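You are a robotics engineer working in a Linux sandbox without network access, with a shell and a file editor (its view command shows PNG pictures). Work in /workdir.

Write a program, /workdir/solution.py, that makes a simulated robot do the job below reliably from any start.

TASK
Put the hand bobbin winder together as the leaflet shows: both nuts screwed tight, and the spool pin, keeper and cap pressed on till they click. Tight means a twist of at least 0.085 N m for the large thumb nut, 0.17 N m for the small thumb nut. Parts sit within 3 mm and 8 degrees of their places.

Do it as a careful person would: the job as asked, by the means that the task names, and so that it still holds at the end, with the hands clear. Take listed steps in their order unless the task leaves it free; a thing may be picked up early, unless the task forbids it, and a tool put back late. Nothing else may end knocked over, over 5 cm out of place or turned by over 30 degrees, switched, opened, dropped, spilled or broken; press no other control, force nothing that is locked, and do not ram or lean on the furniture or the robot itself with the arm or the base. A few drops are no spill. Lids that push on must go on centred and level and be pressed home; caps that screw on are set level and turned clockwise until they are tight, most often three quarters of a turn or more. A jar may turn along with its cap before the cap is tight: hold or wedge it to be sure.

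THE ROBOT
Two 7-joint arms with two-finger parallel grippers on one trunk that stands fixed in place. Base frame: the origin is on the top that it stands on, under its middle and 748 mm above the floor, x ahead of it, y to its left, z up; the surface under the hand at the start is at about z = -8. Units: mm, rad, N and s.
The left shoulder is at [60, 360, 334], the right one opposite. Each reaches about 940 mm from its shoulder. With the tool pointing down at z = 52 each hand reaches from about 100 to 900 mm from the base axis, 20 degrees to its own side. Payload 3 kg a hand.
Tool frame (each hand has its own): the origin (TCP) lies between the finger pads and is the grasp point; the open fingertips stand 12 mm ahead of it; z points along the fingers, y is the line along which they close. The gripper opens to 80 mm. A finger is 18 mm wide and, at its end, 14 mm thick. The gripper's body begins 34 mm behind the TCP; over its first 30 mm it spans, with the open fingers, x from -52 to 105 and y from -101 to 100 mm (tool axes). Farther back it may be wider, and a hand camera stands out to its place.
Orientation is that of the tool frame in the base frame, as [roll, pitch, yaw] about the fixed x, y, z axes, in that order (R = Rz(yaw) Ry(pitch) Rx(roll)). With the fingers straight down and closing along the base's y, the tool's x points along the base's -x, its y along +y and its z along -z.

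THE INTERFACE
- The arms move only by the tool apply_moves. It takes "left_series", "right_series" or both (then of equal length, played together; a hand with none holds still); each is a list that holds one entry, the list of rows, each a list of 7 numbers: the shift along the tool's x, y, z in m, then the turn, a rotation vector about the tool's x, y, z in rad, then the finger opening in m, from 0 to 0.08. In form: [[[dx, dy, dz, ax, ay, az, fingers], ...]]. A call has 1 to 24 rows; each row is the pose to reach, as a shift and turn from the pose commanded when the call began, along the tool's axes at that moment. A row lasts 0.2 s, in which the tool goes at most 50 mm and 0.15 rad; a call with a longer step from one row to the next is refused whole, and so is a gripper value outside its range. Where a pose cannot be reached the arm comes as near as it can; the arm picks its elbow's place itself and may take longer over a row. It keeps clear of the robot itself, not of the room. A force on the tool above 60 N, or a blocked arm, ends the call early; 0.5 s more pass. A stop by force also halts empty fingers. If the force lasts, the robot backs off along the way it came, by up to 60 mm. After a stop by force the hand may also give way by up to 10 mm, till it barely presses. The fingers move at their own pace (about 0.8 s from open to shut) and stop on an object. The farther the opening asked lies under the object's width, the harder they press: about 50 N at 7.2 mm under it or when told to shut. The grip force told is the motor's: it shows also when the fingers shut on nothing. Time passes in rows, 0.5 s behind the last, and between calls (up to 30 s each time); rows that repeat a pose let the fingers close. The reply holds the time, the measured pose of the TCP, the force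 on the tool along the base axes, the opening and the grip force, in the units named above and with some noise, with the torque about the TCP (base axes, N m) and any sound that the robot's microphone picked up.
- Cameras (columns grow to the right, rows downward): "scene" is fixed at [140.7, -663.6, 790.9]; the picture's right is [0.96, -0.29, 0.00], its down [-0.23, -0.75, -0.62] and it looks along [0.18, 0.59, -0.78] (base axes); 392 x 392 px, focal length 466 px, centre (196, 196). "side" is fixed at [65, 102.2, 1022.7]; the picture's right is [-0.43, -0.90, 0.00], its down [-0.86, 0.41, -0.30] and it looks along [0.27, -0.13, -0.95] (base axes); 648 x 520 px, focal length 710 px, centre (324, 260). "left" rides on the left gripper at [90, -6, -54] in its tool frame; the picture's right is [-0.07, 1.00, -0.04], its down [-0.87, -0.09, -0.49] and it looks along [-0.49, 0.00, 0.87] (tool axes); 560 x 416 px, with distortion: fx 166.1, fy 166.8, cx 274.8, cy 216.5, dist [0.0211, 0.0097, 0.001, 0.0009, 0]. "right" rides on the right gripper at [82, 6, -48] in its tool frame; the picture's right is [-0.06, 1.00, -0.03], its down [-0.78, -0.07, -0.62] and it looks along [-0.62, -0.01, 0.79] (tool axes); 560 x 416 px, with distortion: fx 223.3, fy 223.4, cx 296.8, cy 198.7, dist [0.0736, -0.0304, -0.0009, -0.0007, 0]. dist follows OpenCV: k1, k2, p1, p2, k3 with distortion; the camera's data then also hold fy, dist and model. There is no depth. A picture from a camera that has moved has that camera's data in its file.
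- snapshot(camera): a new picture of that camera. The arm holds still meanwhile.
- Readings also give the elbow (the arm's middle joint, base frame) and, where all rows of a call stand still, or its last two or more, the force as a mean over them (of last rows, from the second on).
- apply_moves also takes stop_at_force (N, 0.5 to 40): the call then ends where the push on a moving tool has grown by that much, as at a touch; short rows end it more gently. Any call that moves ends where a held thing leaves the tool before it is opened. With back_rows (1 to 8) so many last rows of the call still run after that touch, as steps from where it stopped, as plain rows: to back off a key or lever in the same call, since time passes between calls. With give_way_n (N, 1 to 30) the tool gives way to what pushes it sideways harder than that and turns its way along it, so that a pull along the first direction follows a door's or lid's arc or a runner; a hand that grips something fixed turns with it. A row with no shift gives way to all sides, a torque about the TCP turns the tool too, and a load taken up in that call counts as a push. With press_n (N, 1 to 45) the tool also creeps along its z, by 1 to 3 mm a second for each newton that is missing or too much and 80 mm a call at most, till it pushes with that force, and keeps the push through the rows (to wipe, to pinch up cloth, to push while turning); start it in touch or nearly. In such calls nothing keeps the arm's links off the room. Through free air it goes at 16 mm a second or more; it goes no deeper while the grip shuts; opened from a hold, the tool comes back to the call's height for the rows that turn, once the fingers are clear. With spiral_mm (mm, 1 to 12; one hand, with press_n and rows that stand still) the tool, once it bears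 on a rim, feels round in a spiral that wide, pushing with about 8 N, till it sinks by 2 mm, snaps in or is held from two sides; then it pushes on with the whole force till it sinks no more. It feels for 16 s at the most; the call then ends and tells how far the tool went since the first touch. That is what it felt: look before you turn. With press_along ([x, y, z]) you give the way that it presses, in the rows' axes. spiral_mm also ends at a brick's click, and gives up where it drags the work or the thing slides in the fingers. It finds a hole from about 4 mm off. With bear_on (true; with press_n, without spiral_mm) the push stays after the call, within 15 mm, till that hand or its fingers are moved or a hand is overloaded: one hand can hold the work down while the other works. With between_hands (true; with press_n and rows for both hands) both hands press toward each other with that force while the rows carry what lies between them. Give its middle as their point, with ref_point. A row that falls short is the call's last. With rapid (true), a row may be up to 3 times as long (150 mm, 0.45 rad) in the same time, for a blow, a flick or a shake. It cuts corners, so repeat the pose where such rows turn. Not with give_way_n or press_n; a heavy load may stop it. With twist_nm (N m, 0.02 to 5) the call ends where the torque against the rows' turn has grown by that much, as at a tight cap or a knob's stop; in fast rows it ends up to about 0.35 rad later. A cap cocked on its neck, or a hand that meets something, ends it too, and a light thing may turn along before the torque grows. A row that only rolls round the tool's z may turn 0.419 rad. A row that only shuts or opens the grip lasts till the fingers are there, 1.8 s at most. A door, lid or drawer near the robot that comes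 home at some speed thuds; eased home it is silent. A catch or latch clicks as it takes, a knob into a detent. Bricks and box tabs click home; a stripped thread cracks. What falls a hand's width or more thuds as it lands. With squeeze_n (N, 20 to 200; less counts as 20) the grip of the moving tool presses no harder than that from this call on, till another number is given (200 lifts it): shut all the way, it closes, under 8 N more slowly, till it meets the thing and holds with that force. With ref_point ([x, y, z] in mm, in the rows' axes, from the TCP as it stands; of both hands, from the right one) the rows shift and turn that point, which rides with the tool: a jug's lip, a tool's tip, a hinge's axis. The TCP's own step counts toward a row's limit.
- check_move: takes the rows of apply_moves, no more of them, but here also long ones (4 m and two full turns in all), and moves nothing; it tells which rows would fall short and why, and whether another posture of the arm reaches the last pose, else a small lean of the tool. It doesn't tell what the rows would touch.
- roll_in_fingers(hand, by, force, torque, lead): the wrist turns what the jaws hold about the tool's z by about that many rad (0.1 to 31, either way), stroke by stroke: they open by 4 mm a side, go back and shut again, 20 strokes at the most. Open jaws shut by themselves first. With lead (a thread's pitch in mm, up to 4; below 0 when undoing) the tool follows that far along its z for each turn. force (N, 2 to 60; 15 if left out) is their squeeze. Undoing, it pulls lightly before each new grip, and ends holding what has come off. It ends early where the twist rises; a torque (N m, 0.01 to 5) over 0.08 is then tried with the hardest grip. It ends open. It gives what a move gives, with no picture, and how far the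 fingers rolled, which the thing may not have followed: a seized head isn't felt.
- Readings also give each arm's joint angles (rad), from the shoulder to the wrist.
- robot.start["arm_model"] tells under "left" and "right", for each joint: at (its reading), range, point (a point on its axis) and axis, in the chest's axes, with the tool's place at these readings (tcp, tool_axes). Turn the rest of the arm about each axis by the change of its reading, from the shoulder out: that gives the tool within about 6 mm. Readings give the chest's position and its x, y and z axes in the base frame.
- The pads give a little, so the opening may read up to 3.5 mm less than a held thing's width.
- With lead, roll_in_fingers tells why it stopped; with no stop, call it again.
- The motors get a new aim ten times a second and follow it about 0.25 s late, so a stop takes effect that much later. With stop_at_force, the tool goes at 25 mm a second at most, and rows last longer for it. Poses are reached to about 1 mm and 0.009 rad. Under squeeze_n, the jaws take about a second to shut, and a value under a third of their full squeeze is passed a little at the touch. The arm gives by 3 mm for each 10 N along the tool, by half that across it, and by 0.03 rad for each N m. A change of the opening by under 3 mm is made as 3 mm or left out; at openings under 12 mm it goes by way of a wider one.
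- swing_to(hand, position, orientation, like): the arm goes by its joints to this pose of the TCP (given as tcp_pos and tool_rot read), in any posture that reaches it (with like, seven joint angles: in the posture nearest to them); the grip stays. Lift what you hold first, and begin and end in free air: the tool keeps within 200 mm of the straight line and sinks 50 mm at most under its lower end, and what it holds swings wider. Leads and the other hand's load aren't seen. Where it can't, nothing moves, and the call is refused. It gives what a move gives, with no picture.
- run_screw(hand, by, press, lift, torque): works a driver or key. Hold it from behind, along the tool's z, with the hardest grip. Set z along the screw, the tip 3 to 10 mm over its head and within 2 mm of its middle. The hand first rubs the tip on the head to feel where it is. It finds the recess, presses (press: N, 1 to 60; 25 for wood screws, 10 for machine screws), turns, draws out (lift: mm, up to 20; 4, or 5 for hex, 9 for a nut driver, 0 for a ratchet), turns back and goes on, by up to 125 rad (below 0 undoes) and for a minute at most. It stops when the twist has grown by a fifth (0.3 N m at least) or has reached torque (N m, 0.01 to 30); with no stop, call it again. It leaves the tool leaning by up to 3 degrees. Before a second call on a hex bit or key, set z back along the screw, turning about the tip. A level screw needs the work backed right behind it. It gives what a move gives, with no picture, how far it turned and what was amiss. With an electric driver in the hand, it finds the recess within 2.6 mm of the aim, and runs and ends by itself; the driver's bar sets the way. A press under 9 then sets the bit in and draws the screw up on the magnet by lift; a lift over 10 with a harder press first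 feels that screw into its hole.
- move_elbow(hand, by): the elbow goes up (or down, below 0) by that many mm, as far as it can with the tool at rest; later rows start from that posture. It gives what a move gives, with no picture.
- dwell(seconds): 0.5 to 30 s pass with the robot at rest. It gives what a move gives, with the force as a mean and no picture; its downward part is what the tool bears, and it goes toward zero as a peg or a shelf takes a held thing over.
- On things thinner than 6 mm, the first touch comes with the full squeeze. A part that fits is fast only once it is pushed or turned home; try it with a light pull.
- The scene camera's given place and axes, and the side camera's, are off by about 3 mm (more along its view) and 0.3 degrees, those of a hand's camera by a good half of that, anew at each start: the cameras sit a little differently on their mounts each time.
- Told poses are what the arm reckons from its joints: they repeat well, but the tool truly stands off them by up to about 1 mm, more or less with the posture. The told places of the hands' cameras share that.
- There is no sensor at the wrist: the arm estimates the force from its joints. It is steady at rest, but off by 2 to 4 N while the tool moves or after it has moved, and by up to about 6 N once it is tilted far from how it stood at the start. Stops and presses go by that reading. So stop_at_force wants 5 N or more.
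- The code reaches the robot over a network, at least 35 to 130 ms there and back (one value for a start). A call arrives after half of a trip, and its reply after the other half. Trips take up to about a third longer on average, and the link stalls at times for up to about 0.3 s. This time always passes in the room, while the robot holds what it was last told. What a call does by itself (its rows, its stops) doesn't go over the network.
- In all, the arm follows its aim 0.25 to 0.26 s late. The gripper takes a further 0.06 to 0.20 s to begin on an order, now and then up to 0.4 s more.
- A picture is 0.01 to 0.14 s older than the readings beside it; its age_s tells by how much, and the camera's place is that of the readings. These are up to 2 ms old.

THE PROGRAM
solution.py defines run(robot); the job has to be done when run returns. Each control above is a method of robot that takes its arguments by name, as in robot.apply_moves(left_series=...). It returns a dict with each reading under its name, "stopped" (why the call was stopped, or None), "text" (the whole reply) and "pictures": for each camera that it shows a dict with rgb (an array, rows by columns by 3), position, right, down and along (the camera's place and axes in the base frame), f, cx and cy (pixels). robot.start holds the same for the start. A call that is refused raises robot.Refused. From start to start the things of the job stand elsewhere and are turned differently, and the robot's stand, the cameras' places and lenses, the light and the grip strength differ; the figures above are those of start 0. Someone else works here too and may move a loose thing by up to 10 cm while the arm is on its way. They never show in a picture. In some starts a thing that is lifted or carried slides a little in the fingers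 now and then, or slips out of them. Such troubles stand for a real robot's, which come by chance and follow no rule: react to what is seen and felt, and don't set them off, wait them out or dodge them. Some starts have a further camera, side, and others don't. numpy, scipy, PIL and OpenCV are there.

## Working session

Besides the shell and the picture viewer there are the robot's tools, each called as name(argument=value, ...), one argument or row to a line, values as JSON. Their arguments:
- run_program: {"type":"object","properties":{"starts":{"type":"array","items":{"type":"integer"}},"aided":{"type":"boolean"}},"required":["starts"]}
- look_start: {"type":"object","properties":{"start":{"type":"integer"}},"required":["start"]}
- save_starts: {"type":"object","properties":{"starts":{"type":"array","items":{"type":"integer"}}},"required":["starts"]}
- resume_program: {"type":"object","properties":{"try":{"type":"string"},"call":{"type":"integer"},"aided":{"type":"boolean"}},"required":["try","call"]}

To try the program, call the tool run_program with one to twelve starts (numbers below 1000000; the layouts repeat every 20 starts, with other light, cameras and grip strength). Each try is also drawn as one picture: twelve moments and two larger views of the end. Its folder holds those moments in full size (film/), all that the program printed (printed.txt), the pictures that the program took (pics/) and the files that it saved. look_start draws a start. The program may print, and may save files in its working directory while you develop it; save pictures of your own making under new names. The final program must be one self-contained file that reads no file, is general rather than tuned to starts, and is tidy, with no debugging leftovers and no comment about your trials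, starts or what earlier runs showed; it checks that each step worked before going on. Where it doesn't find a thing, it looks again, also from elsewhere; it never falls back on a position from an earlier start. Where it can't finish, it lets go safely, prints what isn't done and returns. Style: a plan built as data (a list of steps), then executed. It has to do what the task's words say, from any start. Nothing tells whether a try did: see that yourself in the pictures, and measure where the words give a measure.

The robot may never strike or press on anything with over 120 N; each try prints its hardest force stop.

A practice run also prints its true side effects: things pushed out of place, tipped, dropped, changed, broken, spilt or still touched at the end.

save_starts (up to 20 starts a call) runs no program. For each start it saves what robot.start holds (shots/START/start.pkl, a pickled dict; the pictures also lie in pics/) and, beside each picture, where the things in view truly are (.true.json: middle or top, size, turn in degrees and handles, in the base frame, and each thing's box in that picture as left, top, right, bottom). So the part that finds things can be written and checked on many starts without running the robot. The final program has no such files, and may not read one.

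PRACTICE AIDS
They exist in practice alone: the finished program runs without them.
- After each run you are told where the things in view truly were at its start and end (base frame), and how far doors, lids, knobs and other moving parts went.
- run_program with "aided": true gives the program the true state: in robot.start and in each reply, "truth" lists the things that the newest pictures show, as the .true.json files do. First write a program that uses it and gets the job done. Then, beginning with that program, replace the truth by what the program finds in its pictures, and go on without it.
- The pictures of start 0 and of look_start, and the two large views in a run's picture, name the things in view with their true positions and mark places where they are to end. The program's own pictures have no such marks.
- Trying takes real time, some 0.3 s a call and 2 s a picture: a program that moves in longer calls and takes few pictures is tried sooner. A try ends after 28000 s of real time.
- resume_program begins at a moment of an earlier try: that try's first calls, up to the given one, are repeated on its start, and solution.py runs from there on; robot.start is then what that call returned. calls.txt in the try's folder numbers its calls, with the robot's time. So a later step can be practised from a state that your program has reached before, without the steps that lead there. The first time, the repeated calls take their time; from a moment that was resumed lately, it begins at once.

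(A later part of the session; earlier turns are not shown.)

run_program(
  starts=[1008,1009,1010,1011,1013,1016],
)

```text
start 1008: the program ran to its end; ended at 1534 s after 735 calls; force stops 0; side effects: none; picture: runs/075_start1008/film.png
truly, at the start (base frame, mm): crank wheel middle [446.0, -227.0, 20.0], turned 21.0 degrees; drive spindle middle [413.0, -36.0, 34.0], turned -62.0 degrees; long-arm bobbin middle [421.0, -364.0, 7.0], turned 26.0 degrees; tension disc middle [321.0, 256.0, 16.0], turned -95.0 degrees; tension disc middle [314.0, 324.0, 16.0], turned -98.0 degrees; tension spring middle [261.0, 361.0, 10.0], turned -101.0 degrees; large spool middle [444.0, 201.0, 32.0], turned 71.0 degrees; large thumb nut middle [322.0, -376.0, 9.0], turned -20.0 degrees; bobbin keeper middle [362.0, -346.0, 9.0], turned 38.0 degrees; small thumb nut middle [268.0, 263.0, 9.0], turned -140.0 degrees; spool pin middle [461.0, 365.0, 9.0], turned 139.0 degrees; spool cap middle [309.0, -157.0, 10.0], turned -57.0 degrees; bobbin winder leaflet middle [620.0, 30.0, 125.0], turned -84.0 degrees; project board middle [347.0, 2.0, 6.0], turned -84.0 degrees; winder base middle [313.0, -2.0, 40.0], turned -84.0 degrees
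truly, at the end (base frame, mm): crank wheel middle [322.0, -50.0, 54.0], turned 173.0 degrees; drive spindle middle [287.0, 8.0, 56.0], turned 9.0 degrees; long-arm bobbin middle [287.0, 8.0, 73.0], turned 108.0 degrees; tension disc middle [272.0, 74.0, 39.0], turned 147.0 degrees; tension disc middle [272.0, 74.0, 44.0], turned -102.0 degrees; tension spring middle [272.0, 73.0, 54.0], turned -42.0 degrees; large spool middle [338.0, 86.0, 77.0], turned 26.0 degrees; large thumb nut middle [322.0, -50.0, 73.0], turned 93.0 degrees; bobbin keeper middle [287.0, 8.0, 86.0], turned 81.0 degrees; small thumb nut middle [272.0, 74.0, 69.0], turned -118.0 degrees; spool pin middle [338.0, 85.0, 72.0], turned 91.0 degrees; spool cap middle [338.0, 85.0, 116.0], turned -41.0 degrees
truly, parts that move: door lever turns from 0 (shut) to 40 (open) degrees: -0 at the start, -0 to -0 on the way, -0 at the end
The winder is put together.

start 1009: the program ran to its end; ended at 1365 s after 734 calls; force stops 0; side effects: none; picture: runs/075_start1009/film.png
truly, at the start (base frame, mm): crank wheel middle [462.0, -222.0, 21.0], turned -121.0 degrees; drive spindle middle [319.0, 61.0, 35.0], turned 25.0 degrees; long-arm bobbin middle [505.0, -318.0, 8.0], turned -136.0 degrees; tension disc middle [318.0, 168.0, 17.0], turned -65.0 degrees; tension disc middle [312.0, 235.0, 17.0], turned -100.0 degrees; tension spring middle [460.0, -402.0, 11.0], turned 27.0 degrees; large spool middle [471.0, 84.0, 33.0], turned -130.0 degrees; large thumb nut middle [373.0, -417.0, 10.0], turned -98.0 degrees; bobbin keeper middle [396.0, 223.0, 10.0], turned 91.0 degrees; small thumb nut middle [278.0, 208.0, 10.0], turned 150.0 degrees; spool pin middle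 [240.0, 260.0, 15.0], turned 43.0 degrees; spool cap middle [505.0, -396.0, 11.0], turned 135.0 degrees; bobbin winder leaflet middle [616.0, -56.0, 126.0], turned -84.0 degrees; project board middle [342.0, -83.0, 7.0], turned -84.0 degrees
truly, at the end (base frame, mm): crank wheel middle [317.0, -134.0, 55.0], turned 70.0 degrees; drive spindle middle [283.0, -77.0, 56.0], turned 42.0 degrees; long-arm bobbin middle [283.0, -77.0, 73.0], turned -23.0 degrees; tension disc middle [268.0, -13.0, 39.0], turned 26.0 degrees; tension disc middle [268.0, -13.0, 44.0], turned 160.0 degrees; tension spring middle [268.0, -12.0, 54.0], turned 91.0 degrees; large spool middle [333.0, -1.0, 76.0], turned 154.0 degrees; large thumb nut middle [317.0, -134.0, 73.0], turned -2.0 degrees; bobbin keeper middle [283.0, -77.0, 86.0], turned 81.0 degrees; small thumb nut middle [268.0, -12.0, 68.0], turned 137.0 degrees; spool pin middle [333.0, -2.0, 72.0], turned -83.0 degrees; spool cap middle [333.0, -2.0, 115.0], turned -167.0 degrees; door lever middle [673.0, 835.0, 274.0], turned to -0.0 degrees (shut 0.0, open 40.0)
truly, parts that move: door lever turns from 0 (shut) to 40 (open) degrees: -0 at the start, -0 to -0 on the way, -0 at the end
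long-arm bobbin: it slipped out of the fingers
The winder is put together.

start 1010: the program ran to its end; ended at 1458 s after 697 calls; force stops 0; side effects: none; picture: runs/075_start1010/film.png
truly, at the start (base frame, mm): crank wheel middle [429.0, -258.0, 18.0], turned -70.0 degrees; drive spindle middle [502.0, 132.0, 32.0], turned 60.0 degrees; long-arm bobbin middle [307.0, 242.0, 5.0], turned -109.0 degrees; tension disc middle [368.0, 196.0, 14.0], turned -75.0 degrees; tension disc middle [363.0, 262.0, 14.0], turned -92.0 degrees; tension spring middle [512.0, 225.0, 8.0], turned -18.0 degrees; large spool middle [467.0, 15.0, 30.0], turned 50.0 degrees; large thumb nut middle [535.0, -255.0, 7.0], turned -171.0 degrees; bobbin keeper middle [327.0, -261.0, 7.0], turned -94.0 degrees; small thumb nut middle [482.0, -383.0, 7.0], turned 10.0 degrees; spool pin middle [413.0, 368.0, 9.0], turned 117.0 degrees; spool cap middle [547.0, -390.0, 8.0], turned -91.0 degrees; bobbin winder leaflet middle [662.0, -28.0, 123.0], turned -85.0 degrees; project board middle [388.0, -50.0, 4.0], turned -85.0 degrees; winder base middle [355.0, -53.0, 37.0], turned -85.0 degrees
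truly, at the end (base frame, mm): crank wheel middle [362.0, -101.0, 51.0], turned 111.0 degrees; drive spindle middle [331.0, -43.0, 52.0], turned 42.0 degrees; long-arm bobbin middle [331.0, -43.0, 69.0], turned -58.0 degrees; tension disc middle [318.0, 20.0, 36.0], turned -54.0 degrees; tension disc middle [318.0, 20.0, 40.0], turned -13.0 degrees; tension spring middle [318.0, 20.0, 50.0], turned -65.0 degrees; large spool middle [381.0, 31.0, 72.0], turned 10.0 degrees; large thumb nut middle [363.0, -100.0, 69.0], turned 127.0 degrees; bobbin keeper middle [331.0, -43.0, 82.0], turned -12.0 degrees; small thumb nut middle [317.0, 20.0, 65.0], turned -95.0 degrees; spool pin middle [381.0, 30.0, 68.0], turned 81.0 degrees; spool cap middle [381.0, 30.0, 110.0], turned -37.0 degrees
truly, parts that move: door lever turns from 0 (shut) to 40 (open) degrees: -0 at the start, -0 to -0 on the way, -0 at the end
The winder is put together.

start 1011: the program ran to its end; ended at 1428 s after 745 calls; force stops 0; side effects: none; picture: runs/075_start1011/film.png
truly, at the start (base frame, mm): crank wheel middle [437.0, -207.0, 17.0], turned 68.0 degrees; drive spindle middle [385.0, 155.0, 31.0], turned -146.0 degrees; long-arm bobbin middle [414.0, 263.0, 5.0], turned 30.0 degrees; tension disc middle [371.0, 246.0, 14.0], turned 111.0 degrees; tension disc middle [370.0, 312.0, 14.0], turned 108.0 degrees; tension spring middle [379.0, 377.0, 8.0], turned -133.0 degrees; large spool middle [488.0, 99.0, 29.0], turned 63.0 degrees; large thumb nut middle [469.0, -389.0, 7.0], turned 128.0 degrees; bobbin keeper middle [511.0, -379.0, 7.0], turned 20.0 degrees; small thumb nut middle [293.0, -149.0, 7.0], turned 106.0 degrees; spool pin middle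 [480.0, 356.0, 12.0], turned -21.0 degrees; spool cap middle [308.0, -342.0, 8.0], turned -139.0 degrees; bobbin winder leaflet middle [650.0, 6.0, 123.0], turned -89.0 degrees; winder base middle [342.0, 0.0, 37.0], turned -89.0 degrees; project board middle [375.0, 1.0, 4.0], turned -89.0 degrees
truly, at the end (base frame, mm): crank wheel middle [346.0, -46.0, 50.0], turned 106.0 degrees; drive spindle middle [318.0, 12.0, 52.0], turned -132.0 degrees; long-arm bobbin middle [318.0, 12.0, 68.0], turned -31.0 degrees; tension disc middle [308.0, 75.0, 35.0], turned 152.0 degrees; tension disc middle [308.0, 76.0, 40.0], turned -154.0 degrees; tension spring middle [308.0, 75.0, 50.0], turned -116.0 degrees; large spool middle [372.0, 82.0, 72.0], turned 17.0 degrees; large thumb nut middle [346.0, -46.0, 68.0], turned -163.0 degrees; bobbin keeper middle [318.0, 12.0, 81.0], turned 82.0 degrees; small thumb nut middle [308.0, 76.0, 64.0], turned 54.0 degrees; spool pin middle [372.0, 82.0, 67.0], turned 115.0 degrees; spool cap middle [372.0, 82.0, 109.0], turned -110.0 degrees
The winder is put together.

start 1013: the program ran to its end; ended at 1403 s after 717 calls; force stops 0; side effects: none; picture: runs/075_start1013/film.png
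truly, at the start (base frame, mm): crank wheel middle [487.0, -124.0, 22.0], turned 0.0 degrees; drive spindle middle [443.0, 152.0, 36.0], turned -2.0 degrees; long-arm bobbin middle [480.0, 369.0, 10.0], turned -72.0 degrees; tension disc middle [380.0, 318.0, 19.0], turned -84.0 degrees; tension disc middle [377.0, 384.0, 19.0], turned -84.0 degrees; tension spring middle [456.0, 453.0, 12.0], turned 100.0 degrees; large spool middle [500.0, 184.0, 34.0], turned -43.0 degrees; large thumb nut middle [316.0, -298.0, 11.0], turned 24.0 degrees; bobbin keeper middle [414.0, -283.0, 12.0], turned -9.0 degrees; small thumb nut middle [493.0, -314.0, 11.0], turned 162.0 degrees; spool pin middle [425.0, 433.0, 17.0], turned -22.0 degrees; spool cap middle [500.0, -272.0, 13.0], turned -68.0 degrees; bobbin winder leaflet middle [666.0, 76.0, 128.0], turned -88.0 degrees; winder base middle [358.0, 68.0, 42.0], turned -87.0 degrees; project board middle [391.0, 69.0, 9.0], turned -87.0 degrees
truly, at the end (base frame, mm): crank wheel middle [364.0, 21.0, 56.0], turned -179.0 degrees; drive spindle middle [334.0, 79.0, 57.0], turned 27.0 degrees; long-arm bobbin middle [333.0, 79.0, 74.0], turned -61.0 degrees; tension disc middle [322.0, 144.0, 41.0], turned -47.0 degrees; tension disc middle [323.0, 143.0, 45.0], turned -60.0 degrees; tension spring middle [323.0, 142.0, 55.0], turned 138.0 degrees; large spool middle [388.0, 151.0, 77.0], turned -77.0 degrees; large thumb nut middle [364.0, 21.0, 74.0], turned -88.0 degrees; bobbin keeper middle [334.0, 79.0, 87.0], turned 37.0 degrees; small thumb nut middle [322.0, 143.0, 70.0], turned -120.0 degrees; spool pin middle [387.0, 151.0, 73.0], turned 118.0 degrees; spool cap middle [387.0, 151.0, 116.0], turned -22.0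 degrees; laundry tub middle [631.0, -826.0, 28.0], turned -83.0 degrees
The winder is put together.

start 1016: the program ran to its end; ended at 1560 s after 753 calls; force stops 0; side effects: none; picture: runs/075_start1016/film.png
truly, at the start (base frame, mm): crank wheel middle [452.0, -194.0, 19.0], turned -46.0 degrees; drive spindle middle [485.0, -44.0, 33.0], turned 142.0 degrees; long-arm bobbin middle [287.0, 272.0, 6.0], turned 84.0 degrees; tension disc middle [343.0, 274.0, 15.0], turned 100.0 degrees; tension disc middle [337.0, 342.0, 15.0], turned 85.0 degrees; tension spring middle [453.0, -348.0, 9.0], turned 101.0 degrees; large spool middle [456.0, 126.0, 31.0], turned -160.0 degrees; large thumb nut middle [309.0, -210.0, 8.0], turned -58.0 degrees; bobbin keeper middle [403.0, 426.0, 8.0], turned -62.0 degrees; small thumb nut middle [312.0, -336.0, 8.0], turned 79.0 degrees; spool pin middle [487.0, 360.0, 9.0], turned 42.0 degrees; spool cap middle [513.0, -312.0, 9.0], turned 129.0 degrees; bobbin winder leaflet middle [638.0, 45.0, 124.0], turned -85.0 degrees; project board middle [364.0, 22.0, 5.0], turned -85.0 degrees; winder base middle [330.0, 19.0, 39.0], turned -85.0 degrees
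truly, at the end (base frame, mm): crank wheel middle [338.0, -28.0, 53.0], turned 117.0 degrees; drive spindle middle [305.0, 30.0, 54.0], turned -149.0 degrees; long-arm bobbin middle [305.0, 30.0, 71.0], turned 60.0 degrees; tension disc middle [291.0, 94.0, 42.0], turned -177.0 degrees; tension disc middle [291.0, 94.0, 37.0], turned -171.0 degrees; tension spring middle [291.0, 95.0, 52.0], turned 162.0 degrees; large spool middle [357.0, 105.0, 75.0], turned -136.0 degrees; large thumb nut middle [338.0, -28.0, 71.0], turned -75.0 degrees; bobbin keeper middle [305.0, 30.0, 84.0], turned -103.0 degrees; small thumb nut middle [291.0, 95.0, 67.0], turned -56.0 degrees; spool pin middle [356.0, 105.0, 70.0], turned 92.0 degrees; spool cap middle [356.0, 105.0, 114.0], turned -180.0 degrees
The winder is put together.
```

```bash
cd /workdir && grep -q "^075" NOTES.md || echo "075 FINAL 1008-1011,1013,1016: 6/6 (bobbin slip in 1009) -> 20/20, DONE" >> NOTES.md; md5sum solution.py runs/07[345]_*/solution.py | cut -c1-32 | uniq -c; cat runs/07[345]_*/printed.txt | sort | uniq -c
```

```text
     21 04f393bacb93fb02e9b1b1bd0753e2d6
     20 The winder is put together.
      1 long-arm bobbin: it slipped out of the fingers
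```

View /workdir/runs/075_start1009/film.png

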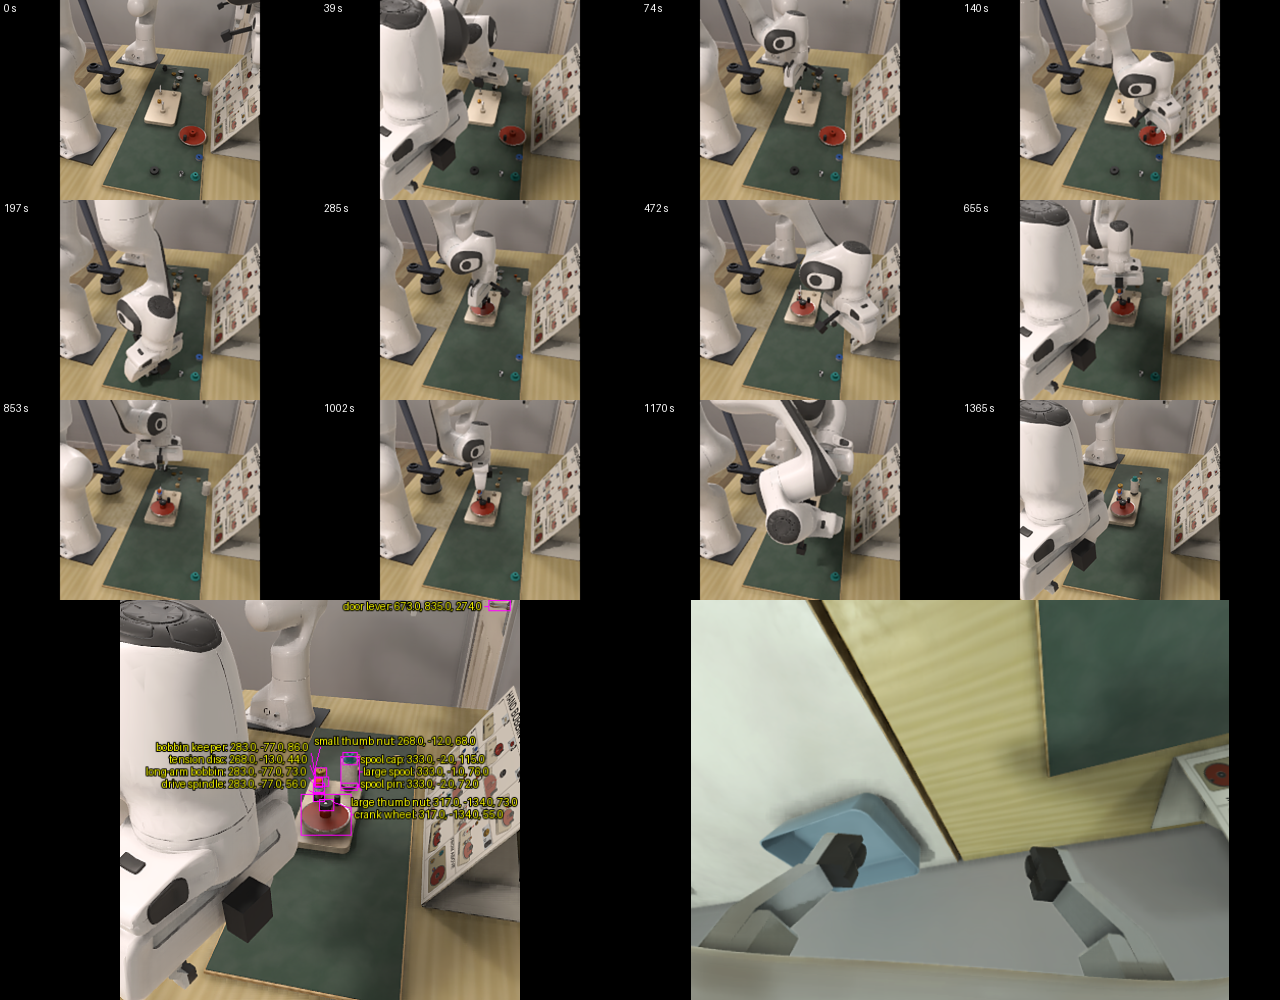

